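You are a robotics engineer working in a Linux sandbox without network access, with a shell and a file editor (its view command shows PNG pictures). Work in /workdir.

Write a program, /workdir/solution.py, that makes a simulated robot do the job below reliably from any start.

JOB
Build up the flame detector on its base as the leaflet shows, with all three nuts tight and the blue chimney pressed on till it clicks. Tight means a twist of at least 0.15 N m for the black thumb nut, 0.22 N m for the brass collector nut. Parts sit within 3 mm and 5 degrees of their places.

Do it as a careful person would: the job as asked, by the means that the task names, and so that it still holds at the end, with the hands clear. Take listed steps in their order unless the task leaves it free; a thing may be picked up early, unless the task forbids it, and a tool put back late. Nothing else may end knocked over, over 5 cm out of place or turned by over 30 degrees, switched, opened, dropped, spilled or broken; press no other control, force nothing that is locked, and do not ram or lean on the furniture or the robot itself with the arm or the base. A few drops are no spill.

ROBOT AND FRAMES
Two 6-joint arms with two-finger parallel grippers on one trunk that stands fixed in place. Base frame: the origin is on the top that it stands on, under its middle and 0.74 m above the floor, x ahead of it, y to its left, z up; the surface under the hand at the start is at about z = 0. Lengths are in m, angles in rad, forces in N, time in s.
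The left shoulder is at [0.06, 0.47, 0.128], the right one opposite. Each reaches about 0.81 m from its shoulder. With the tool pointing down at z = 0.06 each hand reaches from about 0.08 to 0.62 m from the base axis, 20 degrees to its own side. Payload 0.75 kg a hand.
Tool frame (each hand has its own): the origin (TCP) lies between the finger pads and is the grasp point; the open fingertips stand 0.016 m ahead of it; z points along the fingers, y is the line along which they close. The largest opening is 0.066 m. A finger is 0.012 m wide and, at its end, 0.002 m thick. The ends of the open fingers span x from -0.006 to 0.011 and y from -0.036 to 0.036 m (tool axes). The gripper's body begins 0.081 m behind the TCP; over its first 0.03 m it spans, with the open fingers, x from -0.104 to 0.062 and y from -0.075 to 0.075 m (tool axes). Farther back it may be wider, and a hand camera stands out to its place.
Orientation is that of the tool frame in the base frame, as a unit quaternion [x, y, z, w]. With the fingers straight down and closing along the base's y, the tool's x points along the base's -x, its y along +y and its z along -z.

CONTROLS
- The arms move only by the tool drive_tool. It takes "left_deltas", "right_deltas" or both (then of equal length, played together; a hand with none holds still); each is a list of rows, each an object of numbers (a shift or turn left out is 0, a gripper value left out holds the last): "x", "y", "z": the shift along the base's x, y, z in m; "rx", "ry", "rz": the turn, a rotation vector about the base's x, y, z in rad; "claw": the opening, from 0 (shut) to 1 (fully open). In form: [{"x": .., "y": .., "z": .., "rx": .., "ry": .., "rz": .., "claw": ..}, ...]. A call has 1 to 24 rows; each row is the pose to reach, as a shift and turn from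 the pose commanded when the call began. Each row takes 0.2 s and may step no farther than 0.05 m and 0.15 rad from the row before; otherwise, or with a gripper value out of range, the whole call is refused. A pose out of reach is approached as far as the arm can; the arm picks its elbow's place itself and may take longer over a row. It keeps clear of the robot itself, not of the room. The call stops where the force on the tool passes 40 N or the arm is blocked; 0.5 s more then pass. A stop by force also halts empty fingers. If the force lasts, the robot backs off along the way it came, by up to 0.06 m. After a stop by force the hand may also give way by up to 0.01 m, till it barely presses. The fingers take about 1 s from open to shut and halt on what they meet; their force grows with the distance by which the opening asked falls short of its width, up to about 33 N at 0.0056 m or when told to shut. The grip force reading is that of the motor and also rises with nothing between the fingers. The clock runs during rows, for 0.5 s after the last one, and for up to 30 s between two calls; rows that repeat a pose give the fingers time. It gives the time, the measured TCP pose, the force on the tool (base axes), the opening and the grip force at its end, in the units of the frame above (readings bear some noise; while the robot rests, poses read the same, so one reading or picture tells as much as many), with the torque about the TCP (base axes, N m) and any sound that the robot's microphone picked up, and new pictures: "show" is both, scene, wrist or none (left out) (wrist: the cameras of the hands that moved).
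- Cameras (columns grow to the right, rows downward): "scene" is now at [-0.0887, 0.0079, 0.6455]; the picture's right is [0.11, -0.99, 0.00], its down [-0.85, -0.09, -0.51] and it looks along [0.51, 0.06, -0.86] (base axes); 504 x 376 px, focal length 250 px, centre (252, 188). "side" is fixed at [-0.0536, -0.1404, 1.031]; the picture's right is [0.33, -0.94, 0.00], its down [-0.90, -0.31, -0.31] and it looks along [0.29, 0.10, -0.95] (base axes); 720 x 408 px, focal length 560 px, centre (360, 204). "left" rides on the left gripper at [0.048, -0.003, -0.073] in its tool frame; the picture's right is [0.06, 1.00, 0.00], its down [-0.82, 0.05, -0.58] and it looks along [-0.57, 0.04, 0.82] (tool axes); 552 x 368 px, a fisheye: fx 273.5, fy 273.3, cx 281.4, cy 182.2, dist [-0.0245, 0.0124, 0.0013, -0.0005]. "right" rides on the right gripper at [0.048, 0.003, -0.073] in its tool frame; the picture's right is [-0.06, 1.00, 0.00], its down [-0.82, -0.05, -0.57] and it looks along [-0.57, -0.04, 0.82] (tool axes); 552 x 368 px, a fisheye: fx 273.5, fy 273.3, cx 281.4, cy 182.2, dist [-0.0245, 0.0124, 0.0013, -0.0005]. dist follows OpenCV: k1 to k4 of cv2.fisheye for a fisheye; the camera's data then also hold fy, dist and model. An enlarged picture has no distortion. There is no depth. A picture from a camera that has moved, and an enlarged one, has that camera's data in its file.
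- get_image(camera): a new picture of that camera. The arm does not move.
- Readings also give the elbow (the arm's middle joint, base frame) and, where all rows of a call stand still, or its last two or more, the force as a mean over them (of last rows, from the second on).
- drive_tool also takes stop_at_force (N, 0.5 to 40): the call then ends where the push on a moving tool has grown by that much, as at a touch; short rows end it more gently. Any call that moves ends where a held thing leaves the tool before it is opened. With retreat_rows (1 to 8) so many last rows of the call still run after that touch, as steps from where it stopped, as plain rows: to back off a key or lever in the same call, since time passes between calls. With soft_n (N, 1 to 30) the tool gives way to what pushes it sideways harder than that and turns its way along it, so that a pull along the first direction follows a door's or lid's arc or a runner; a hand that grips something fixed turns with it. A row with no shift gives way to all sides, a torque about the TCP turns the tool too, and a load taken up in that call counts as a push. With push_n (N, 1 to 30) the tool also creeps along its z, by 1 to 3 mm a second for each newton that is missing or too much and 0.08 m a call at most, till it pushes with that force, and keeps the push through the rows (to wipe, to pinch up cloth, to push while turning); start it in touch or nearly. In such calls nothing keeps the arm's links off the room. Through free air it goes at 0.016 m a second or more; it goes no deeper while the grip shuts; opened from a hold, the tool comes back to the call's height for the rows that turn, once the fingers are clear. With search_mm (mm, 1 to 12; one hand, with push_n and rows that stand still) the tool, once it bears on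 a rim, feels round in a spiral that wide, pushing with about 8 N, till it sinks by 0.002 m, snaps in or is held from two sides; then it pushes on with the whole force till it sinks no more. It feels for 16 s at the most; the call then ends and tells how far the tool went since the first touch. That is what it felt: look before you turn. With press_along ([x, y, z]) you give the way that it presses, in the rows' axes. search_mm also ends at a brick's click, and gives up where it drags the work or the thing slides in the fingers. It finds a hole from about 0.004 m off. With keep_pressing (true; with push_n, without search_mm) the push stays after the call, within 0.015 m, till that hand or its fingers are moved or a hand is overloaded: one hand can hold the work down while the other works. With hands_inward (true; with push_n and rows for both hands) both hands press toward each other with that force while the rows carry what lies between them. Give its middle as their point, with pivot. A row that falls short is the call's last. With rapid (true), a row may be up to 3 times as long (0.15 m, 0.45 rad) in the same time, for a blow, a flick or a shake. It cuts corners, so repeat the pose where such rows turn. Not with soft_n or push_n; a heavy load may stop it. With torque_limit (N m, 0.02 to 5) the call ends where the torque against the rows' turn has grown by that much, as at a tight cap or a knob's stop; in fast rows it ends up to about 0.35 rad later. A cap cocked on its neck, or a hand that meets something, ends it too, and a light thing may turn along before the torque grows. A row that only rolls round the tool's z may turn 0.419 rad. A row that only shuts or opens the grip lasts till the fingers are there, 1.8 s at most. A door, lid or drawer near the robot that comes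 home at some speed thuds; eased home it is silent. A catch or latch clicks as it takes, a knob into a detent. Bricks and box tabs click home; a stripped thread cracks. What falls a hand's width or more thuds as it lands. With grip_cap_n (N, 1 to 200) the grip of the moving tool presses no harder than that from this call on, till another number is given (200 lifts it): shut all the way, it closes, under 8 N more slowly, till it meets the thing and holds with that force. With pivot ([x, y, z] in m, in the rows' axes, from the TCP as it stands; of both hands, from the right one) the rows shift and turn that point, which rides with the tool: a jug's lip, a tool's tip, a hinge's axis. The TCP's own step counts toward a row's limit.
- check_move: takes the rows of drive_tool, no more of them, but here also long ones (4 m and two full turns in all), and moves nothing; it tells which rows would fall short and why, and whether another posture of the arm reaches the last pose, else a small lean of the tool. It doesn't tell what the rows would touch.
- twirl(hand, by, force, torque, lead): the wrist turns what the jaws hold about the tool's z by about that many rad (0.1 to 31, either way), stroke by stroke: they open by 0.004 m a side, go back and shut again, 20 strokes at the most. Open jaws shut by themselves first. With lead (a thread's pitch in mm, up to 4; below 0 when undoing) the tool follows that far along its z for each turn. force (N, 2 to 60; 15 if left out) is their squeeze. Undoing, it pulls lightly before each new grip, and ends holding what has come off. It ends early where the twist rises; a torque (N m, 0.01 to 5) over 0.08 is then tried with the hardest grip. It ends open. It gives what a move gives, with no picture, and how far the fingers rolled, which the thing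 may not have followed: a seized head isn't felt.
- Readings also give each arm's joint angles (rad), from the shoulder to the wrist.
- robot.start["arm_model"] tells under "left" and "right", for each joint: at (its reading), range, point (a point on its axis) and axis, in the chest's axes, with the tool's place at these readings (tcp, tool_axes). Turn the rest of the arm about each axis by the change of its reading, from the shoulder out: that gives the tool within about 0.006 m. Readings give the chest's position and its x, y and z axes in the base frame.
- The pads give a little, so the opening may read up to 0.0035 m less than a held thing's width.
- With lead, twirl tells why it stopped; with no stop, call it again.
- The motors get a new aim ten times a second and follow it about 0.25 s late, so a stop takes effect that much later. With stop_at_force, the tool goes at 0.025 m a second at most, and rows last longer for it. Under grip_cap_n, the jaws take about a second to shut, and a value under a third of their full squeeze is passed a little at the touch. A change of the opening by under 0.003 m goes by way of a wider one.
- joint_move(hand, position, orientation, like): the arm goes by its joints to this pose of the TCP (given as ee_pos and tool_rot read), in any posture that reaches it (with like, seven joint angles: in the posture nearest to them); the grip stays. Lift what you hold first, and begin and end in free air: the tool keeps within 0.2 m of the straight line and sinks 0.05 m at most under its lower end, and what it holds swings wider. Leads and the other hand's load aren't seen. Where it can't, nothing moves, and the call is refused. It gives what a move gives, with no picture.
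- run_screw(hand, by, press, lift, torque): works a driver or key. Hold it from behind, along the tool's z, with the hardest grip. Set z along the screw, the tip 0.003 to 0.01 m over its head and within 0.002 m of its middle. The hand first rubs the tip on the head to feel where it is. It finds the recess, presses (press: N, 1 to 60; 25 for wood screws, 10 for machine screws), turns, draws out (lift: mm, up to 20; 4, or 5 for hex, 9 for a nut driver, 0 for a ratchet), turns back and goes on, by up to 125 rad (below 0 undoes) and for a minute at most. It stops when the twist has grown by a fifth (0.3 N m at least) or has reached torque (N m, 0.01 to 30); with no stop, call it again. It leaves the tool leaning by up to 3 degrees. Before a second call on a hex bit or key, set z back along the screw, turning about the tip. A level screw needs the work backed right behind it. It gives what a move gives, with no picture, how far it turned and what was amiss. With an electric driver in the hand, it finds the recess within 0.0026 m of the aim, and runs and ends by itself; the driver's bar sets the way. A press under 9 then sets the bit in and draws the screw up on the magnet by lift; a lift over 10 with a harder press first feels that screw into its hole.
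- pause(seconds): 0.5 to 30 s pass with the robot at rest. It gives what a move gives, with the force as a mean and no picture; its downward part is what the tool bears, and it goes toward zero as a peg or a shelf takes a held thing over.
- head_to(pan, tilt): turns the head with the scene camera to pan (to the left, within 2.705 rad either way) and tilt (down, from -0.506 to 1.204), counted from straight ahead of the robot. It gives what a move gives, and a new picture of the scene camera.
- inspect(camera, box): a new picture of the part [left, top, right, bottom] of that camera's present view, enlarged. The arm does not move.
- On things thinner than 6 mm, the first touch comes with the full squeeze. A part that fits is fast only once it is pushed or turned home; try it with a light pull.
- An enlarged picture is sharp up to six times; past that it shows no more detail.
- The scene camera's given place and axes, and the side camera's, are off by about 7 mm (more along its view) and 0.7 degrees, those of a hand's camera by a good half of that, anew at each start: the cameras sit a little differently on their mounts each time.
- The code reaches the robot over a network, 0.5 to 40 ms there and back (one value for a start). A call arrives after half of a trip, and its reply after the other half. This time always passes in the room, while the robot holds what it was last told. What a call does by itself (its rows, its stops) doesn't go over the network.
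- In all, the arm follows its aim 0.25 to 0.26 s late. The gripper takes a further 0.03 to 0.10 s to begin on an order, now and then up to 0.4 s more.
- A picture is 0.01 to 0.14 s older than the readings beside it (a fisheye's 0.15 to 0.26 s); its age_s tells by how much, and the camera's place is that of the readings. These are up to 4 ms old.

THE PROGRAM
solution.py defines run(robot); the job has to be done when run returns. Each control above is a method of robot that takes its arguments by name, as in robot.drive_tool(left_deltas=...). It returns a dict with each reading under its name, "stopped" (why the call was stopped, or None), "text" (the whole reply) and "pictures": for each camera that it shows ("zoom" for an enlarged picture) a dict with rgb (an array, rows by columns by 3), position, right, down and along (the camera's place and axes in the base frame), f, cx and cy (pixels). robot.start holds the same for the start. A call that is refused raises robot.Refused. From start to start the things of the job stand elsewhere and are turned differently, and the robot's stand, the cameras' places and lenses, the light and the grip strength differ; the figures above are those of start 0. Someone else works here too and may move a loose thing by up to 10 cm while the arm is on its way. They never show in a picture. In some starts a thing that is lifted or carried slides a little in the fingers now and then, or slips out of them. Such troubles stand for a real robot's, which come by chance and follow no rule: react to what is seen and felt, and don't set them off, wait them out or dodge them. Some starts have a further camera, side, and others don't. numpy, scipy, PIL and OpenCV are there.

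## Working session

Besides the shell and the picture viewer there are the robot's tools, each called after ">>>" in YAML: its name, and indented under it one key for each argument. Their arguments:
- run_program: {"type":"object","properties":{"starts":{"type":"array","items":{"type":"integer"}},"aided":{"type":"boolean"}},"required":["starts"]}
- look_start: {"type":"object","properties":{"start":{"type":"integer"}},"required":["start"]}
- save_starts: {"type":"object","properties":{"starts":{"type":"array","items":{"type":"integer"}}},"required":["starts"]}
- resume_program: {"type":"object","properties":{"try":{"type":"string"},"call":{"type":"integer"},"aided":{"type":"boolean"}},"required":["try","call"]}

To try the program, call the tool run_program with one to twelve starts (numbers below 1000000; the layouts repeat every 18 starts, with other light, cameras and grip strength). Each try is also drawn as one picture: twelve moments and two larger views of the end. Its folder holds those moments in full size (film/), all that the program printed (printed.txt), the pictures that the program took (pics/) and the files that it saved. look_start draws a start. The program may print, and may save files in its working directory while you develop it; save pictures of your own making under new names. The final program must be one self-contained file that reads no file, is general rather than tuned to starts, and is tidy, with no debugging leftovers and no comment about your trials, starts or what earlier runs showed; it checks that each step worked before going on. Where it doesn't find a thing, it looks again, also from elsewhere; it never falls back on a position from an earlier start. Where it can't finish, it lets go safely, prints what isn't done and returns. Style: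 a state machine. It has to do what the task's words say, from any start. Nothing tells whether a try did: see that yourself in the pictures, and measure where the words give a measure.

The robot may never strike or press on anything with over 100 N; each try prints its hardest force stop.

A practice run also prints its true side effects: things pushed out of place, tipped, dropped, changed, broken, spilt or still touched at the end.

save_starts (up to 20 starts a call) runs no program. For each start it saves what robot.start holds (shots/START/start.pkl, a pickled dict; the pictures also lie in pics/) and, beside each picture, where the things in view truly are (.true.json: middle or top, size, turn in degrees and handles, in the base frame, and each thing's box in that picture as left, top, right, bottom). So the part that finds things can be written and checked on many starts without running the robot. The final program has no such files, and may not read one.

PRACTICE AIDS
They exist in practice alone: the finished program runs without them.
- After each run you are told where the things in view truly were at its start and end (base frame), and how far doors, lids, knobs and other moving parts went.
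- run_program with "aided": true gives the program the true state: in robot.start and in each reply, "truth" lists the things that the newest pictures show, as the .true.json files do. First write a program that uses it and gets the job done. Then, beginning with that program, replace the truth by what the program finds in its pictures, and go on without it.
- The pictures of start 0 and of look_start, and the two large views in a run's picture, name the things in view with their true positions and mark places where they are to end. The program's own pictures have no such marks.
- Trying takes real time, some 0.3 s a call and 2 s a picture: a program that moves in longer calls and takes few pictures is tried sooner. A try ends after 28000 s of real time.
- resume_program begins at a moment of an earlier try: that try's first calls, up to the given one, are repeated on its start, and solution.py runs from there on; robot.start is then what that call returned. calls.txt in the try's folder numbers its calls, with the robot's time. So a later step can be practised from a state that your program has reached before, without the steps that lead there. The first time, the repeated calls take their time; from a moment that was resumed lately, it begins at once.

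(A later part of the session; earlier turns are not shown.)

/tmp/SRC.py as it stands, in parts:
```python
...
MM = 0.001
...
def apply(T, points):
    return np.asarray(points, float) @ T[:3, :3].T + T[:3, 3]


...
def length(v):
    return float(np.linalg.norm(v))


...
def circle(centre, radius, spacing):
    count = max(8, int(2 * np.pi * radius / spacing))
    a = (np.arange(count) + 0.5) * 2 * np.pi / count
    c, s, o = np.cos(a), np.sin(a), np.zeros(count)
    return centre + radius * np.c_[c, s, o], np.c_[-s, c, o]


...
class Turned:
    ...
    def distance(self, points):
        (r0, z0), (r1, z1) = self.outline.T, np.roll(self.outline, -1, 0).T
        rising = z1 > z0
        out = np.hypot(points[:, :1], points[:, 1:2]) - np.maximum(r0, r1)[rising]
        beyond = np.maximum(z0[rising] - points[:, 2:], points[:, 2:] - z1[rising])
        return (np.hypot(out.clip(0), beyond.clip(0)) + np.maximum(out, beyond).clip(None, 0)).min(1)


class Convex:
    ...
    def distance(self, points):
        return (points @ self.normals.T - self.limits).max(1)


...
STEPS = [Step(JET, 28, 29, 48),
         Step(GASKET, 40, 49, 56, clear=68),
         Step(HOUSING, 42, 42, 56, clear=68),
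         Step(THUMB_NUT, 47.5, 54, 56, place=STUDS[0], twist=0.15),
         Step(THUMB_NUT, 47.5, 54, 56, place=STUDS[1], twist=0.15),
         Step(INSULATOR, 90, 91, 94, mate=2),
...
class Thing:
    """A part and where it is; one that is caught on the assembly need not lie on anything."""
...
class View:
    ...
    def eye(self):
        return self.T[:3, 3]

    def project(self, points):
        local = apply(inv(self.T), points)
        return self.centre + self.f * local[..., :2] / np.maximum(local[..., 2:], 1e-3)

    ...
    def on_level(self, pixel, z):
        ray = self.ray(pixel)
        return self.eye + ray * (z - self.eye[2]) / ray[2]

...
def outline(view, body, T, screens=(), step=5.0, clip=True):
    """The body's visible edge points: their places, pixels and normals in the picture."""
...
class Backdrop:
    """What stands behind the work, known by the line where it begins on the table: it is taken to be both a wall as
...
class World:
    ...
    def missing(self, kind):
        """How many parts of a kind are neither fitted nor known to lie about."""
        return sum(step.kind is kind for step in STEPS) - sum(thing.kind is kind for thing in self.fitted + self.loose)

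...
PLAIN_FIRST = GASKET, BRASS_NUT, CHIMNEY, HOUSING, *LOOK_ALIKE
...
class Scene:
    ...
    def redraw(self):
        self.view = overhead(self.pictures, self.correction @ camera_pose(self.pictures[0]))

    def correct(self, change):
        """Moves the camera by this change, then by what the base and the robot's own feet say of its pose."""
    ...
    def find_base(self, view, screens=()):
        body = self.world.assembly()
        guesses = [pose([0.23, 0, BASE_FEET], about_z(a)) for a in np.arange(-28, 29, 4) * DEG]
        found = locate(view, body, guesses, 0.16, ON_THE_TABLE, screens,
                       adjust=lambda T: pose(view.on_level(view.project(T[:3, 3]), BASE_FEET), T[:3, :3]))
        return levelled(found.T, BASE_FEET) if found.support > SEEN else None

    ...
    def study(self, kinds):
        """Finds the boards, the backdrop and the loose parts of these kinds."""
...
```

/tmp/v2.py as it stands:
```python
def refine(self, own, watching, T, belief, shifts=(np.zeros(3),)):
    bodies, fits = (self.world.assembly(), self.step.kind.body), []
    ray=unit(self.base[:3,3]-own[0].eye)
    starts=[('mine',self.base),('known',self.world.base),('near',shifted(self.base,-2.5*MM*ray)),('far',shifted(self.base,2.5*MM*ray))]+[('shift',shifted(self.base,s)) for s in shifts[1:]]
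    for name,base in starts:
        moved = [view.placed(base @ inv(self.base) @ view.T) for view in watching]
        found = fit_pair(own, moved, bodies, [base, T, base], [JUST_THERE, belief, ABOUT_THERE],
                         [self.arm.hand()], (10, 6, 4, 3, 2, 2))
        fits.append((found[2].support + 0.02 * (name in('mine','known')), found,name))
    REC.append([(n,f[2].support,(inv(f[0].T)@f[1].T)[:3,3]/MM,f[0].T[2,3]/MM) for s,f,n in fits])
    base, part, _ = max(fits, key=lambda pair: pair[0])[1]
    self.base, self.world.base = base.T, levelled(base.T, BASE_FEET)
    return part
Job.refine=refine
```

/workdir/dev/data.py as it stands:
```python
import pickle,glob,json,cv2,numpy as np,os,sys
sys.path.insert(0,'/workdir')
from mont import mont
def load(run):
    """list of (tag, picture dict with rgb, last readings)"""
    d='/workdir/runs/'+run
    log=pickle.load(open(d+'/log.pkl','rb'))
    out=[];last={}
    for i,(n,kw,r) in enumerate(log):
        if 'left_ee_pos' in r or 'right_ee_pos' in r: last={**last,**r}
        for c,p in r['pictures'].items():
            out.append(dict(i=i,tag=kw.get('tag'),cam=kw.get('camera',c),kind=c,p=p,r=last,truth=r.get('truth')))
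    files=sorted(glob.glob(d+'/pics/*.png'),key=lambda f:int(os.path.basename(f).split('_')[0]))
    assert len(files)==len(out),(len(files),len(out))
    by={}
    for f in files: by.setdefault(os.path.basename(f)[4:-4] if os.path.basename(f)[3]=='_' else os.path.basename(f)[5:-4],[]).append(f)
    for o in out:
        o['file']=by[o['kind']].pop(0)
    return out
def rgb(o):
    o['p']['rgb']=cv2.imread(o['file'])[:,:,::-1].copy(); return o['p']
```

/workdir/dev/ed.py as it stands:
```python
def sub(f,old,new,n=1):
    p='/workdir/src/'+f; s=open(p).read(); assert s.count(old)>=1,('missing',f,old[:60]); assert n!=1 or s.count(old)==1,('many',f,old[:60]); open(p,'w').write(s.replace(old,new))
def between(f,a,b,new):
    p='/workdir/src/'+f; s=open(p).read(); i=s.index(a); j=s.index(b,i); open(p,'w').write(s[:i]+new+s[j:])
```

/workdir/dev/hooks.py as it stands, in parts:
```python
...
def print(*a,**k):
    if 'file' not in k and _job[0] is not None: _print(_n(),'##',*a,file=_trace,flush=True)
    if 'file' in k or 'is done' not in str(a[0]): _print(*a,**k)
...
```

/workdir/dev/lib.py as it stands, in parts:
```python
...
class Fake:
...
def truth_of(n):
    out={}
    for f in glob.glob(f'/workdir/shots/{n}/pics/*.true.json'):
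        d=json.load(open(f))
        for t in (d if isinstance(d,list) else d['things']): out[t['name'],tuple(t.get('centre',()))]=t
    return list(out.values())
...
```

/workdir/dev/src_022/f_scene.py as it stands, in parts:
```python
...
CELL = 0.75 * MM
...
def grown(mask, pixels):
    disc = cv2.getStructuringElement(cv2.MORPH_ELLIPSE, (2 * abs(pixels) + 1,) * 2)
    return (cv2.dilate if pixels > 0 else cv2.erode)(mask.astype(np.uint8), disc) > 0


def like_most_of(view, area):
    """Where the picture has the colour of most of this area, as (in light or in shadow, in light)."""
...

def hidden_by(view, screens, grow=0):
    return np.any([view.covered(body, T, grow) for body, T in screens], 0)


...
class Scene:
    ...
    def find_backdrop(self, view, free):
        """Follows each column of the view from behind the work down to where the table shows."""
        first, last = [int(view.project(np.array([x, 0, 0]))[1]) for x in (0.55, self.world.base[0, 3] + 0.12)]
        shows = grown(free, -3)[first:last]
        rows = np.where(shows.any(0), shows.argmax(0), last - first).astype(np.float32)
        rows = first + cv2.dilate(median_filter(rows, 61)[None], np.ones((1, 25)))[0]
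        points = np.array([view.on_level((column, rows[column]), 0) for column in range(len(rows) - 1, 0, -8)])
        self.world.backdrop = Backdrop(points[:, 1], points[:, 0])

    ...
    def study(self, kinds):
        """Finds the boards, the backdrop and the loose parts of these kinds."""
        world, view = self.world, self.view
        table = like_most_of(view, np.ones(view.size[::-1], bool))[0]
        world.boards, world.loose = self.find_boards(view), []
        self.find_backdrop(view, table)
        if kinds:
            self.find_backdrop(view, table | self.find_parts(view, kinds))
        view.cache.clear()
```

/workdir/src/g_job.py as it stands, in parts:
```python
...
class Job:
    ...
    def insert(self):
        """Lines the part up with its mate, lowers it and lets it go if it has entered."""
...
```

```bash
cd /workdir; cat dev/t_starts.py; cat dev/h.py; cat runs/022_start112/printed.txt; grep -n head_to runs/022_start112/calls.txt; ls runs/022_start112/pics | grep scene.png
```

```text
exec(open('/workdir/dev/h.py').read())
cv2.setNumThreads(1); REC=[]; exec(open('/tmp/v2.py').read()); OUT=[]
for run in sys.argv[2:]:
    R=Rp(run); n=0
    for st in R.states:
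        if st['what']=='insert': n=0
        if st['what']=='observe_held': n+=1
        if st['what']=='hover': n=-5
        if not(st['what']=='observe_held' and n==2 and len(st['fitted']) in(3,4,8)): continue
        j=R.job(st); REC.clear()
        try: j.observe_held()
        except Setback as e: print(run,e); continue
        OUT.append((run,R.end,len(st['fitted']),REC[-1]))
        print(run[9:],R.end,len(st['fitted']),' | '.join('%s %.3f z %.1f a %.1f b %.1f'%(n[0],s,p[2],length(p[:2]-j.step.seat[:2,3]/MM),b) for n,s,p,b in REC[-1]),flush=True)
pickle.dump(OUT,open(sys.argv[1],'wb'))
"""harness: rebuilds a Job at a state dumped by the hooks"""
exec(open('/workdir/dev/lib.py').read())
sys.path.insert(0,'/workdir/dev')
from data import load
class Rp:
    class Refused(Exception): pass
    def __init__(s,run):
        s.run=run; s.LOG=pickle.load(open(f'/workdir/runs/{run}/log.pkl','rb')); s.FILES={(o['i'],o['kind']):o['file'] for o in load(run)}; s.i=0; s.start=s.reply(0)
        s.states=pickle.load(open(f'/workdir/runs/{run}/states.pkl','rb'))
    def reply(s,i):
        r=dict(s.LOG[i][2]); r['pictures']={c:dict(p,rgb=cv2.imread(s.FILES[i,c])[:,:,::-1].copy()) for c,p in r['pictures'].items()}; return r
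    def inspect(s,camera,box):
        c=[]; i=s.i+1
        while i<len(s.LOG) and s.LOG[i][0]=='inspect':
            if s.LOG[i][1]['camera']==camera: c.append(i)
            i+=1
        s.end=max(c); return s.reply(min(c,key=lambda i:np.abs(np.array(s.LOG[i][1]['box'])-box).sum()))
    def job(s,st):
        j=Job(s); s.i=st['i']; th=lambda t:None if t is None else Thing(KINDS[t[0]],t[1].copy(),t[2]); w=j.world
        for a,d in zip(j.arms,st['arms']): a.__dict__.update(d)
        if st['side']=='right': j.arm,j.other=j.other,j.arm
        j.other.link,j.base,w.base,j.held,j.fast,j.tries,j.calibrated=st['link'] if st['link'].ndim==1 else apply(st['link'],st['wbase'][:3,3])-st['wbase'][:3,3],st['base'],st['wbase'],st['held'],st['fast'],st['tries'],True
        w.fitted=[th(t) for t in st['fitted']]; w.loose=[th(t) for t in st['loose']]; j.thing=th(st['thing'])
        for t in w.loose:
            if j.thing and t.kind is j.thing.kind and np.allclose(t.T,j.thing.T): j.thing=t
        w.boards=[(HOUSING_BOARD if h else COLLECTOR_BOARD,T) for h,T in st['boards']]; w.backdrop=Backdrop(*st['backdrop']); j.scene.correction=st['corr']; return j
    def at(s,i,what):
        return min([st for st in s.states if st['what'].startswith(what) and st['i']<=i],key=lambda st:i-st['i'])
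    def truth(s,name,near,i=None):
        for i in range(i or s.end,-1,-1):
            p=[t for t in s.LOG[i][2].get('truth') or [] if t['name']==name]
            if p: t=min(p,key=lambda t:length(np.array(t['centre'])-near)); return np.array(t['centre']),t['yaw'],t['tilt']
def draw(view,items,screens=()):
    im=view.rgb[:,:,::-1].copy()
    for k,(body,T) in enumerate(items):
        _,px,n=outline(view,body,T,[*screens,*items[:k],*items[k+1:]],step=5)
        if len(px)==0: continue
        off,cl=nearest_edges(view,px,n,2)
        for p,o,c in zip(px,off,cl): cv2.circle(im,(int(p[0]*16),int(p[1]*16)),12,(0,255,0) if c>0.4 and abs(o)<1 else (0,0,255),-1,cv2.LINE_AA,4)
    return im
def sheet(ims,cols=4,size=360):
    ims=[cv2.resize(i,(size,size),interpolation=cv2.INTER_AREA) for i in ims]; ims+=[ims[0]*0]*(-len(ims)%cols)
    cv2.imwrite('/tmp/m.png',np.vstack([np.hstack(ims[i:i+cols]) for i in range(0,len(ims),cols)]))
Step 1 is done: the flame jet is in its place.
Step 2 is done: the red gasket is in its place.
Step 3 is done: the detector housing is in its place.
Step 4: no hand can get at the black thumb nut.
The black thumb nut is tight, at 0.20 N m.
Step 4 is done: the black thumb nut is in its place.
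The black thumb nut is tight, at 0.24 N m.
Step 5 is done: the black thumb nut is in its place.
Step 6 is done: the white insulator is in its place.
Step 7: no hand can get at the collector tube.
Step 7 is done: the collector tube is in its place.
Step 8 is done: the white insulator is in its place.
Step 9: the brass collector nut is not to be seen in the fingers.
Step 9: the brass collector nut is not to be seen in the fingers.
Step 9: the brass collector nut is not to be seen in the fingers.
Step 9: the part slipped out of the fingers.
Step 9: no hand can get at the brass collector nut.
Step 8 is done: the white insulator is in its place.
Step 9: no hand can get at the brass collector nut.
Step 9: no hand can get at the brass collector nut.
Step 9: no hand can get at the brass collector nut.
Step 9: the brass collector nut is not where it was seen.
Step 9: the brass collector nut is not where it was seen.
Step 8 is done: the white insulator is in its place.
Step 9: the fingers met something on their way to the brass collector nut.
No brass collector nut is to be seen.
Step 9: the fingers met something on their way to the brass collector nut.
Step 9: no hand can get at the brass collector nut.
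Step 9: no hand can get at the brass collector nut.
Not done: brass collector nut, blue chimney
4:4 11.6 s head_to
126:126 274.4 s head_to
445:445 980.3 s head_to
556:556 1222.7 s head_to
575:575 1262.7 s head_to
597:597 1307.6 s head_to
632:632 1407.6 s head_to
648:648 1458.4 s head_to
662:662 1500.8 s head_to
706:706 1643.7 s head_to
751:751 1769.4 s head_to
796:796 1885.3 s head_to
825:825 1956.8 s head_to
839:839 1984.3 s head_to
000_scene.png
005_scene.png
154_scene.png
496_scene.png
611_scene.png
630_scene.png
652_scene.png
688_scene.png
704_scene.png
718_scene.png
763_scene.png
809_scene.png
855_scene.png
884_scene.png
898_scene.png
```

```bash
cd /workdir; cat dev/t_sc.py; cat dev/lib.py; cat dev/scenes.py | head -60
```

```text
"""t_sc.py run[:call] ... : replays the head camera's survey"""
exec(open('/workdir/dev/h.py').read())
import os
_c=candidates; cand={}; ims=[]
def candidates(view,world,kind,un,bh,*a):
    cand.setdefault('un',[]).append(un)
    for f in _c(view,world,kind,un,bh,*a): cand.setdefault(kind,[]).append(f); yield f
def scene_of(arg):
    run,*sel=arg.split(':'); R=Rp(run); call=int(sel[0]) if sel else 0
    st=[s for s in R.states if s['what'] in('choose','carry') and s['i']>=call][0]; j=R.job(st)
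    i=[i for i,l in enumerate(R.LOG) if l[0]=='head_to' and i<=st['i']][-1]; P=[R.reply(i)['pictures']['scene']]; truth=list(R.LOG[i][2].get('truth') or []); i+=1
    while R.LOG[i][0]=='inspect' and R.LOG[i][1]['camera']=='scene':
        P.append(R.reply(i)['pictures']['zoom']); truth+=[t for t in R.LOG[i][2].get('truth') or [] if t not in truth]; i+=1
    j.scene.pictures=P; j.scene.redraw(); return j,truth
if __name__=='__main__':
  for arg in sys.argv[1:]:
    j,truth=scene_of(arg); w=j.world; cand.clear(); t0=time.process_time(); j.scene.study(PLAIN_FIRST); v=j.scene.view; s=''
    for kind in PLAIN_FIRST:
        tr=[np.array(x['centre']) for x in truth if x['name']==kind.name]
        ok=lambda T:any(length(apply(T,kind.middle)-c)<0.022 for c in tr)
        good=sorted([f.support for f in cand.get(kind,[]) if ok(f.T)],reverse=True)[:sum(st.kind is kind for st in STEPS)]; bad=max([f.support for f in cand.get(kind,[]) if not ok(f.T)],default=0)
        s+=' %s%s%s %s/%02d'%(kind.name.split()[-1][:3],'-MISS' if w.missing(kind) else '','-FALSE' if any(t.kind is kind and not ok(t.T) for t in w.loose) else '',','.join('%02d'%(100*g) for g in good),100*bad)
    print(arg[:3],arg[9:],s,'cpu %.0f'%(time.process_time()-t0),flush=True)
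    im=v.rgb[:,:,::-1].copy(); un=cand['un'][int(os.environ.get('UN',-1))]; im[un]=im[un]*0.4+np.array((255,0,255))*0.6
    for b,T in w.robot+[(t.kind.body,t.T) for t in w.loose]:
        for p in outline(v,b,T,step=3)[1]: cv2.circle(im,(int(p[0]),int(p[1])),1,(0,255,0),-1)
    ims.append(cv2.resize(im,None,fx=0.65,fy=0.65,interpolation=cv2.INTER_AREA))
  if len(ims)%2: ims.append(ims[0]*0)
  cv2.imwrite('/tmp/m.png',np.vstack([np.hstack(ims[i:i+2]) for i in range(0,min(4,len(ims)),2)]))
import glob,pickle,json,time,sys
src=''.join(open(f).read() for f in sorted(glob.glob('/workdir/src/[a-g]_*.py')))
exec(compile(src,'SRC','exec'))
open('/tmp/SRC.py','w').write(src)
import linecache; linecache.cache['SRC']=(len(src),None,src.splitlines(True),'SRC')
np.set_printoptions(precision=1,suppress=True,linewidth=250)
KINDS={k.name:k for k in (JET,GASKET,HOUSING,THUMB_NUT,INSULATOR,TUBE,BRASS_NUT,CHIMNEY)}
class Fake:
    def __init__(s,n): s.start=pickle.load(open(f'/workdir/shots/{n}/start.pkl','rb'))
def truth_of(n):
    out={}
    for f in glob.glob(f'/workdir/shots/{n}/pics/*.true.json'):
        d=json.load(open(f))
        for t in (d if isinstance(d,list) else d['things']): out[t['name'],tuple(t.get('centre',()))]=t
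    return list(out.values())
def world_of(truth,arms,rng=None):
    w=World(arms); tall=[]
    for t in truth:
        c=np.array(t['centre']); R=about_z((t.get('yaw',0)+90)*DEG)
        if t['name']=='detector base': w.base=pose([*c[:2],0.004],R)
        elif t['name'] in KINDS:
            k=KINDS[t['name']]
            if t['tilt']>2: R=about_z(rng.uniform(0,6.3))@about_y(t['tilt']*DEG) if not k.keyed else R@about_y(t['tilt']*DEG)
            w.loose.append(Thing(k,pose(c-R@k.middle,R)))
        elif 'board' in t['name']: w.boards.append((HOUSING_BOARD if 'housing' in t['name'] else COLLECTOR_BOARD,pose([*c[:2],0],R)))
        elif t['name'] in('detector leaflet','white laundry tub'):
            a,b=t['size'][1]/2,t['size'][0]/2
            tall.append((grid(np.arange(-a,a,0.01),np.arange(-b,b,0.01),[0])@R.T+c)[:,:2])
    P=np.vstack(tall); ys=np.arange(-0.6,0.6,0.005); w.backdrop=Backdrop(ys,[P[abs(P[:,1]-y)<0.012,0].min(initial=1) for y in ys]); return w
exec(open('/workdir/dev/lib.py').read())
import os
sys.path.insert(0,'/workdir/dev')
from data import load,rgb
def surveys(run):
    """list of (tiles, truth, readings) for each batch of scene tiles"""
    D=load(run); out=[]; cur=None; start=D[0]['truth']
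    for o in D:
        if o['kind']=='zoom' and o['cam']=='scene':
            if cur is None or o['i']!=last+1: cur=dict(tiles=[],truth=o['truth'],r=o['r'],i=o['i'],run=run); out.append(cur)
            cur['tiles'].append(o); last=o['i']
    for s in out:
        base=start or truth_of(int(run.split('start')[1])%18)
        s['truth']=list(s['truth'] or base); names={t['name'] for t in s['truth']}
        s['truth']+=[t for t in base if t['name'] not in names and t['name'] not in KINDS]
    return out
```

```bash
cd /workdir; ls runs/022_start112 runs/022_start112/pics | head -30; cat runs/022_start112/pics/005_scene.json; echo; cat runs/022_start112/pics/006*.json; echo; sed -n 1,24p runs/022_start112/calls.txt; ls shots | tr '\n' ' '
```

```text
runs/022_start112:
calls.txt
film
film.png
pics
printed.txt
solution.py

runs/022_start112/pics:
000_left.json
000_left.png
000_right.json
000_right.png
000_scene.json
000_scene.png
000_side.json
000_side.png
005_scene.json
005_scene.png
006_zoom.json
006_zoom.png
007_zoom.json
007_zoom.png
008_zoom.json
008_zoom.png
009_zoom.json
009_zoom.png
010_zoom.json
010_zoom.png
011_zoom.json
{"position": [-0.0919, -0.0002, 0.642], "right": [-0.0016, -1.0, 0.0], "down": [-0.8829, 0.0014, -0.4696], "along": [0.4696, -0.0008, -0.8829], "f": 188.4, "cx": 252.0, "cy": 188.0, "age_s": 0.044}
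{"position": [-0.0919, -0.0002, 0.642], "right": [-0.0017, -1.0, 0.0], "down": [-0.8829, 0.0015, -0.4696], "along": [0.4696, -0.0008, -0.8829], "f": 753.8, "cx": 684.0, "cy": 208.0, "age_s": 0.031}
1 1.0 s drive_tool
2 5.9 s drive_tool
3 10.5 s drive_tool
4 11.6 s head_to
5 11.6 s inspect
6 11.6 s inspect
7 11.6 s inspect
8 11.6 s inspect
9 11.7 s inspect
10 11.7 s inspect
11 14.9 s drive_tool
12 19.9 s drive_tool
13 19.9 s inspect
14 20.1 s inspect
15 25.2 s drive_tool
16 25.2 s inspect
17 30.3 s drive_tool
18 30.3 s inspect
19 35.3 s drive_tool
20 35.3 s inspect
21 40.3 s drive_tool
22 42.0 s drive_tool
23 46.9 s drive_tool
24 46.9 s inspect
0 1 10 11 12 13 14 15 16 17 2 3 4 5 6 7 8 9 
```

```bash
cd /workdir; cat > dev/t_ph.py <<'E'
"""t_ph.py run:picnumber:nfitted ... : replays a head survey of a tidy run"""
exec(open('/workdir/dev/lib.py').read())
import os
cv2.setNumThreads(1)
def pic(f):
    d=json.load(open(f[:-4]+'.json')); d['rgb']=cv2.imread(f)[:,:,::-1].copy(); return d
_c=candidates; cand=[]
def candidates(view,world,kind,un,bh,*a):
    for f in _c(view,world,kind,un,bh,*a):
        cand.append((kind,f,world.backdrop)); yield f
ims=[]
for arg in sys.argv[1:]:
    run,n,k=arg.split(':'); n=int(n); k=int(k)
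    j=Job(Fake(int(run.split('start')[1])%18)); w=j.world
    P=[pic(f'runs/{run}/pics/{n:03d}_scene.png')]
    while os.path.exists(f:=f'runs/{run}/pics/{n+len(P):03d}_zoom.png') and pic(f)['position']==P[0]['position']: P.append(pic(f))
    w.fitted=[Thing(s.kind,s.seat) for s in STEPS[:k]]
    j.scene.pictures=P; j.scene.redraw(); w.base=j.scene.find_base(j.scene.view); j.scene.correct(np.eye(4)); cand.clear()
    j.scene.study(PLAIN_FIRST); v=j.scene.view
    print(arg,'missing',[kd.name for kd in PLAIN_FIRST if w.missing(kd)])
    for t in w.loose:
        kd,f,b=min([c for c in cand if c[0] is t.kind],key=lambda c:length(apply(c[1].T,t.kind.middle)-t.middle))
        d=b.distance(t.points).min()/MM
        if f.support<0.4 or d<30: print('   %-20s'%t.kind.name,t.middle/MM,'%.2f'%f.support,'to backdrop %.0f then %.0f'%(d,w.backdrop.distance(t.points).min()/MM),flush=True)
    im=v.rgb[:,:,::-1].copy()
    for b,T in [(t.kind.body,t.T) for t in w.loose]:
        for p in outline(v,b,T,step=3)[1]: cv2.circle(im,(int(p[0]),int(p[1])),1,(0,255,0),-1)
    for b,c in ((cand[0][2],(255,0,0)),(w.backdrop,(0,0,255))):
        cv2.polylines(im,[v.project(np.column_stack([b.xs,b.ys,0*b.xs])).astype(np.int32)],False,c,2)
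    ims.append(cv2.resize(im,None,fx=0.6,fy=0.6,interpolation=cv2.INTER_AREA))
if len(ims)%2: ims.append(ims[0]*0)
cv2.imwrite(os.environ.get('OUT','/tmp/m.png'),np.vstack([np.hstack(ims[i:i+2]) for i in range(0,min(4,len(ims)),2)]))
E
time OMP_NUM_THREADS=1 timeout 400 python3 dev/t_ph.py 022_start112:5:0 022_start112:154:3 022_start112:496:6
```

```text
022_start112:5:0 missing []
022_start112:154:3 missing []
   collector tube       [ 438.4 -320.5   23.3] 0.55 to backdrop 21 then 21
022_start112:496:6 missing []
real	0m48.813s
user	0m46.069s
sys	0m0.921s
```

View /tmp/m.png

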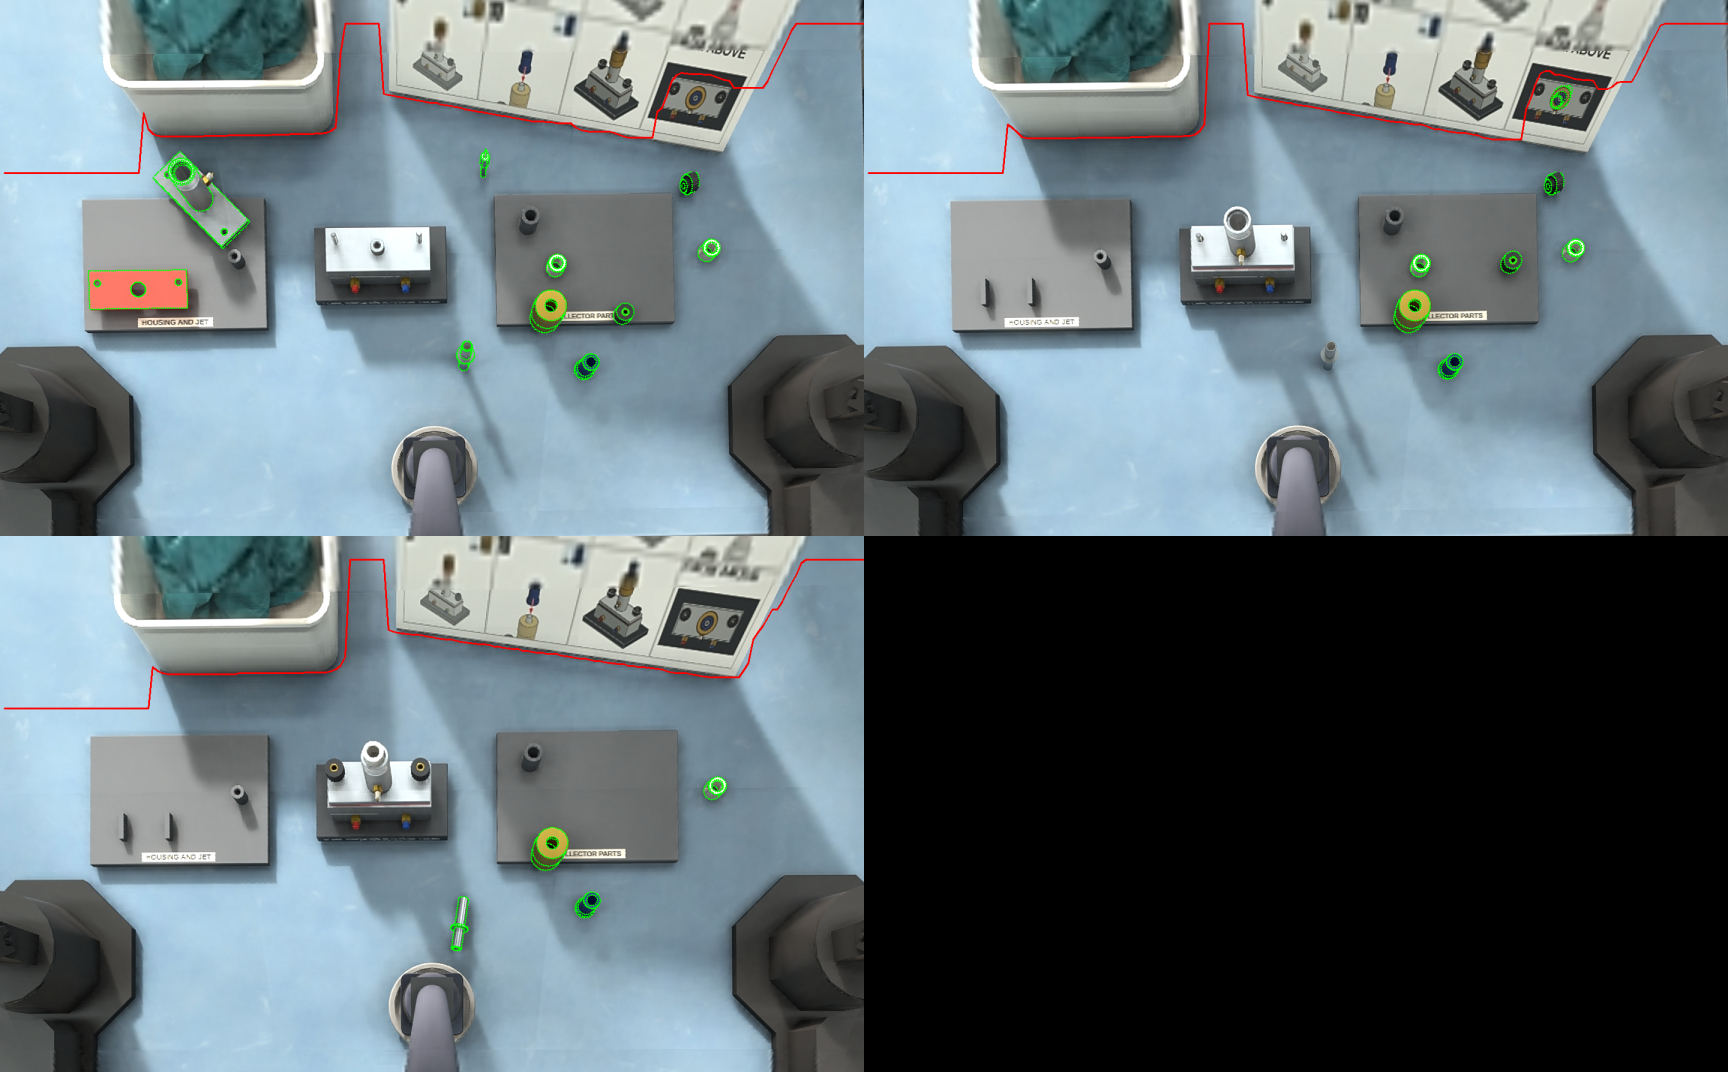

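```bash
cd /workdir; cat > /tmp/lay.py <<'E'
exec(open('/workdir/dev/lib.py').read())
for n in range(18):
    tr=truth_of(n); b=[t for t in tr if t['name']=='detector base'][0]['centre']
    print(n,np.array(b[:2])*1e3,[(t['name'].split()[-1],round(1e3*(t['centre'][0]-b[0])),round(1e3*t['centre'][1])) for t in tr if t['centre'][0]-b[0]>0.085])
E
python3 /tmp/lay.py; grep -n "import" src/a_geometry.py; grep -n "def sharp" -A10 src/c_vision.py
```

```text
0 [255.  60.] [('insulator', 93, -128), ('chimney', 125, -65), ('leaflet', 282, -122), ('t-shirt', 303, 241), ('tub', 305, 230)]
1 [255. -40.] [('housing', 100, 296), ('insulator', 116, -218), ('nut', 115, -96), ('t-shirt', 303, 141), ('leaflet', 316, -238), ('tub', 305, 130)]
2 [255.  60.] [('housing', 98, 443), ('nut', 133, 4), ('chimney', 97, -202), ('leaflet', 291, -159), ('t-shirt', 303, 241), ('tub', 305, 230)]
3 [205.  10.] [('jet', 115, 282), ('tube', 114, -142), ('insulator', 118, -313), ('leaflet', 258, -191), ('t-shirt', 303, 191), ('tub', 305, 180)]
4 [255.  60.] [('jet', 115, -68), ('nut', 94, -320), ('leaflet', 272, -178), ('t-shirt', 303, 241), ('tub', 305, 230)]
5 [255. -40.] [('insulator', 114, -40), ('tube', 104, 48), ('nut', 121, -83), ('t-shirt', 303, 141), ('leaflet', 277, -248), ('tub', 305, 130)]
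6 [255.  10.] [('jet', 112, 123), ('housing', 93, 264), ('insulator', 111, -157), ('t-shirt', 303, 191), ('leaflet', 299, -199), ('tub', 305, 180)]
7 [255.  60.] [('insulator', 131, -127), ('insulator', 93, -241), ('nut', 112, -199), ('chimney', 94, 30), ('t-shirt', 303, 241), ('leaflet', 300, -160), ('tub', 305, 230)]
8 [255.  60.] [('nut', 137, 17), ('nut', 120, -84), ('leaflet', 277, -131), ('t-shirt', 303, 241), ('tub', 305, 230)]
9 [205.  10.] [('insulator', 93, -257), ('tube', 108, 4), ('nut', 107, 104), ('chimney', 123, -92), ('t-shirt', 303, 191), ('tub', 305, 180), ('leaflet', 307, -180)]
10 [255. -40.] [('jet', 124, -69), ('housing', 88, 254), ('insulator', 108, -425), ('nut', 125, 22), ('leaflet', 273, -254), ('t-shirt', 303, 141), ('tub', 305, 130)]
11 [255.  60.] [('jet', 115, -36), ('leaflet', 267, -163), ('t-shirt', 303, 241), ('tub', 305, 230)]
12 [255.  60.] [('housing', 112, 445), ('nut', 109, -111), ('leaflet', 283, -153), ('t-shirt', 303, 241), ('tub', 305, 230)]
13 [255.  60.] [('housing', 86, 334), ('nut', 103, 69), ('nut', 101, -211), ('chimney', 119, -118), ('leaflet', 286, -171), ('t-shirt', 303, 241), ('tub', 305, 230)]
14 [255.  60.] [('insulator', 111, -78), ('nut', 111, 122), ('t-shirt', 303, 241), ('tub', 305, 230), ('leaflet', 284, -176)]
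15 [255. -40.] [('leaflet', 288, -264), ('t-shirt', 303, 141), ('tub', 305, 130)]
16 [255.  60.] [('nut', 109, -293), ('leaflet', 272, -131), ('t-shirt', 303, 241), ('tub', 305, 230)]
17 [255.  60.] [('tube', 93, 152), ('nut', 93, 35), ('nut', 108, -133), ('leaflet', 302, -152), ('t-shirt', 303, 241), ('tub', 305, 230)]
9:import re
10:from contextlib import suppress
11:from copy import copy
12:from functools import lru_cache
13:from itertools import chain
15:import cv2
16:import numpy as np
17:from scipy.linalg import block_diag
18:from scipy.ndimage import median_filter
19:from scipy.optimize import least_squares
20:from scipy.spatial import ConvexHull, KDTree
21:from scipy.spatial.transform import Rotation
81:    def sharp(self):
82-        gx, gy = self.slopes(0.8)
83-        return (gx * gx + gy * gy).mean(2) > SHARP ** 2
84-
85-    def directions(self, shrink):
86-        """Edge directions as doubled angles, near unit length on any clear edge."""
87-        if ("directions", shrink) not in self.cache:
88-            gx, gy = self.slopes(max(0.8, 0.45 * shrink), keep=False)
89-            field = np.dstack([(gx * gx - gy * gy).mean(2), (2 * gx * gy).mean(2)])
90-            field /= (gx * gx + gy * gy).mean(2)[..., None] + FAINT ** 2
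91-            if shrink > 1:
```

```bash
cd /workdir; python3 - <<'E'
import sys; sys.path.insert(0,'/workdir/dev')
from ed import *
sub('f_scene.py','''        """Follows each column of the view from behind the work down to where the table shows."""
''','''        """Follows each column of the view from behind the work down to where the table shows. Small islands of the
        table's colour may be drawings on the leaflet, and do not count."""
''')
sub('f_scene.py','''        shows = grown(free, -3)[first:last]
        rows = np.where(shows.any(0), shows.argmax(0), last - first).astype(np.float32)
''','''        _, islands, sizes, _ = cv2.connectedComponentsWithStats(grown(free, -3).astype(np.uint8))
        table = ((islands > 0) & (sizes[:, cv2.CC_STAT_AREA] > (0.1 / CELL) ** 2)[islands])[first:last]
        rows = np.where(table.any(0), table.argmax(0), last - first).astype(np.float32)
''')
E
cat > dev/t_bd.py <<'E'
exec(open('/workdir/dev/lib.py').read())
import os
cv2.setNumThreads(1)
def pic(f):
    d=json.load(open(f[:-4]+'.json')); d['rgb']=cv2.imread(f)[:,:,::-1].copy(); return d
os.makedirs('/tmp/bd',exist_ok=True)
for run in sys.argv[1:]:
    run=os.path.basename(run)
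    n=int(os.path.basename(sorted(glob.glob(f'runs/{run}/pics/*_scene.png'))[1])[:3])
    j=Job(Fake(int(run.split('start')[1])%18)); w=j.world
    P=[pic(f'runs/{run}/pics/{n:03d}_scene.png')]
    while os.path.exists(f:=f'runs/{run}/pics/{n+len(P):03d}_zoom.png') and pic(f)['position']==P[0]['position']: P.append(pic(f))
    j.scene.pictures=P; j.scene.redraw(); w.base=j.scene.find_base(j.scene.view); j.scene.correct(np.eye(4))
    pickle.dump((P,j.scene.correction,w.base),open(f'/tmp/bd/{run}.pkl','wb'))
E
cat > dev/t_bd2.py <<'E'
exec(open('/workdir/dev/lib.py').read())
import os
ims=[]
def old(self, view, free):
        first, last = [int(view.project(np.array([x, 0, 0]))[1]) for x in (0.55, self.world.base[0, 3] + 0.12)]
        shows = grown(free, -3)[first:last]
        rows = np.where(shows.any(0), shows.argmax(0), last - first).astype(np.float32)
        rows = first + cv2.dilate(median_filter(rows, 61)[None], np.ones((1, 25)))[0]
        points = np.array([view.on_level((column, rows[column]), 0) for column in range(len(rows) - 1, 0, -8)])
        return Backdrop(points[:, 1], points[:, 0])
for f in sorted(glob.glob('/tmp/bd/*.pkl')):
    run=os.path.basename(f)[:-4]
    j=Job(Fake(int(run.split('start')[1])%18)); w=j.world; s=j.scene
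    s.pictures,s.correction,w.base=pickle.load(open(f,'rb')); s.redraw(); v=s.view
    s.find_boards=lambda v:[]
    s.study(())
    o=old(s,v,like_most_of(v, np.ones(v.size[::-1], bool))[0])
    im=v.rgb[:,:,::-1].copy()
    for b,c,t in ((o,(255,0,0),7),(w.backdrop,(0,0,255),3)):
        cv2.polylines(im,[v.project(np.column_stack([b.xs,b.ys,0*b.xs])).astype(np.int32)],False,c,t)
    cv2.putText(im,run[9:],(10,60),0,2,(0,0,0),4)
    ims.append(cv2.resize(im[:440],None,fx=0.42,fy=0.42,interpolation=cv2.INTER_AREA))
ims+=[ims[0]*0]*(-len(ims)%3)
cv2.imwrite('/tmp/m.png',np.vstack([np.hstack(ims[i:i+3]) for i in range(0,len(ims),3)]))
E
export OMP_NUM_THREADS=1
time ( timeout 400 python3 dev/t_bd.py runs/022_* runs/021_* & timeout 400 python3 dev/t_bd.py runs/020_* ; wait ); time python3 dev/t_bd2.py
```

```text
real	0m43.791s
user	1m8.186s
sys	0m3.964s

real	0m22.384s
user	0m25.680s
sys	0m1.026s
```

View /tmp/m.png

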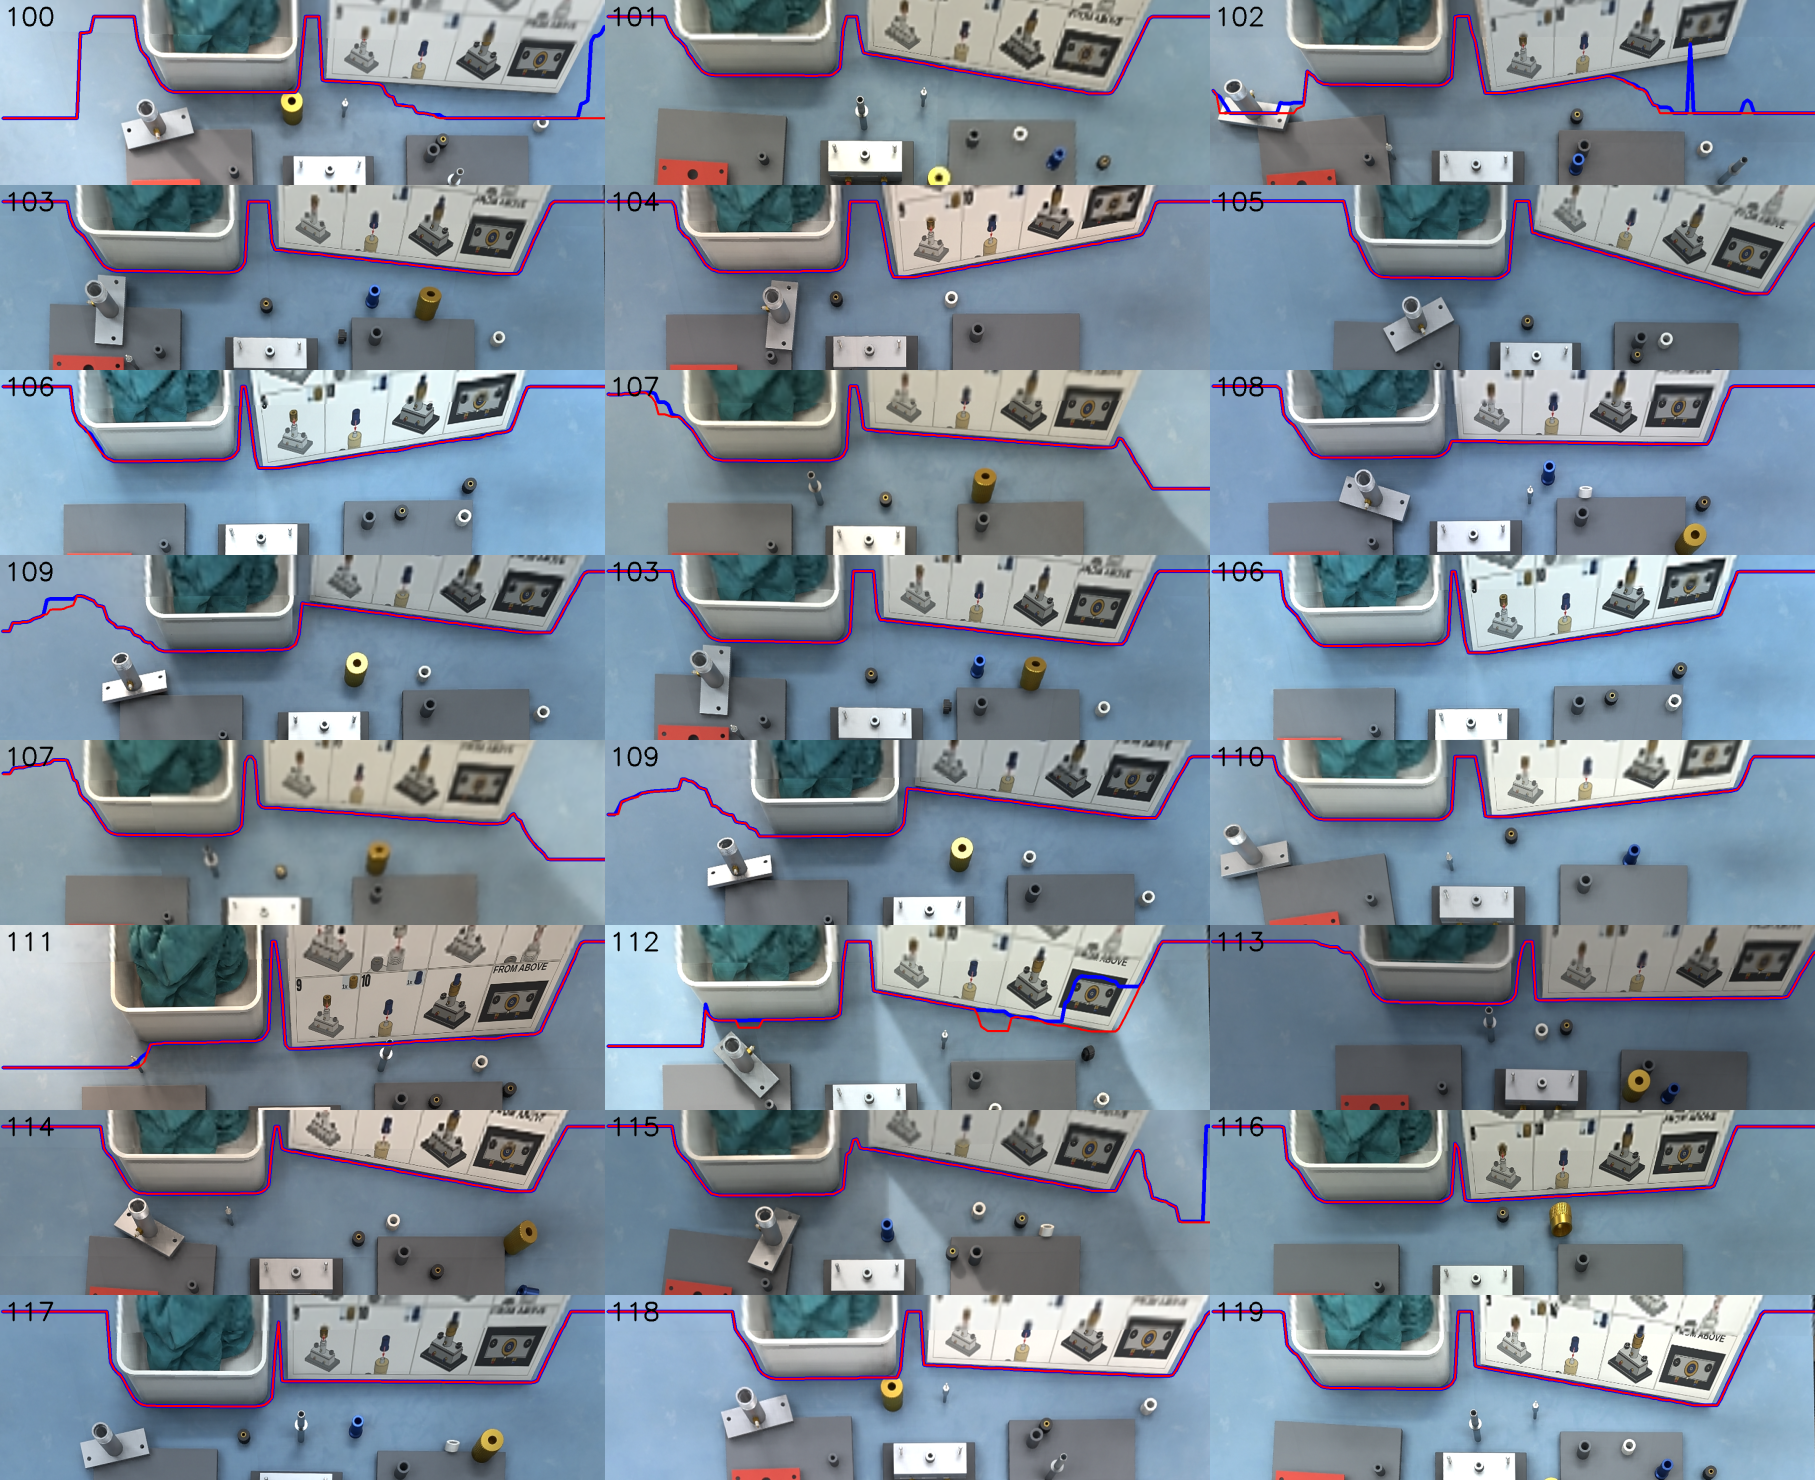

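```bash
cd /workdir; sed -n 1,84p src/c_vision.py | grep -n "def slopes" -A14; grep -n "^SHARP\|^FAINT" src/*.py
python3 - <<'E'
import sys; sys.path.insert(0,'/workdir/dev')
from ed import *
sub('f_scene.py','''        """Follows each column of the view from behind the work down to where the table shows. Small islands of the
        table's colour may be drawings on the leaflet, and do not count."""
''','''        """Follows each column of the view from behind the work down to where the table shows: to those of the free
        pixels that are joined to the work."""
''')
sub('f_scene.py','''        _, islands, sizes, _ = cv2.connectedComponentsWithStats(grown(free, -3).astype(np.uint8))
        table = ((islands > 0) & (sizes[:, cv2.CC_STAT_AREA] > (0.1 / CELL) ** 2)[islands])[first:last]
''','''        areas = cv2.connectedComponents(grown(free, -3).astype(np.uint8))[1]
        table = np.isin(areas[first:last], areas[last][areas[last] > 0])
''')
sub('f_scene.py','''def hidden_by(view''','''def even(view):
    """Where the picture's colour changes only gradually, as it does with the light across the table."""
    colour = np.log(cv2.GaussianBlur(view.rgb.astype(np.float32), (0, 0), 2.5) + 4)
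    return grown(np.hypot(*np.gradient(colour, axis=(0, 1))).max(2) < 0.007, -6)


def hidden_by(view''')
sub('f_scene.py','''        table = like_most_of(view, np.ones(view.size[::-1], bool))[0]
''','''        table = like_most_of(view, np.ones(view.size[::-1], bool))[0] | even(view)
''')
E
python3 - <<'E'
s=open('/workdir/dev/t_bd2.py').read()
s=s.replace("    im=v.rgb[:,:,::-1].copy()\n","    im=v.rgb[:,:,::-1].copy(); e=~even(v); im[e]=im[e]*0.7+np.array([0,255,0])*0.3\n")
open('/workdir/dev/t_bd2.py','w').write(s)
E
time python3 dev/t_bd2.py
```

```text
71:    def slopes(self, blur, keep=True):
72-        """Brightness slopes along columns and rows, scaled so that a step reads as its height."""
73-        if blur in self.cache:
74-            return self.cache[blur]
75-        soft = cv2.GaussianBlur(self.light, (0, 0), blur)
76-        slopes = [cv2.Sobel(soft, cv2.CV_32F, *d, scale=np.hypot(blur, 1.0) * 2.5 / 8) for d in ((1, 0), (0, 1))]
77-        if keep:
78-            self.cache[blur] = slopes
79-        return slopes
80-
81-    def sharp(self):
82-        gx, gy = self.slopes(0.8)
83-        return (gx * gx + gy * gy).mean(2) > SHARP ** 2
84-
src/c_vision.py:7:FAINT, SHARP = 0.07, 0.12
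real	0m32.892s
user	0m34.228s
sys	0m1.213s
```

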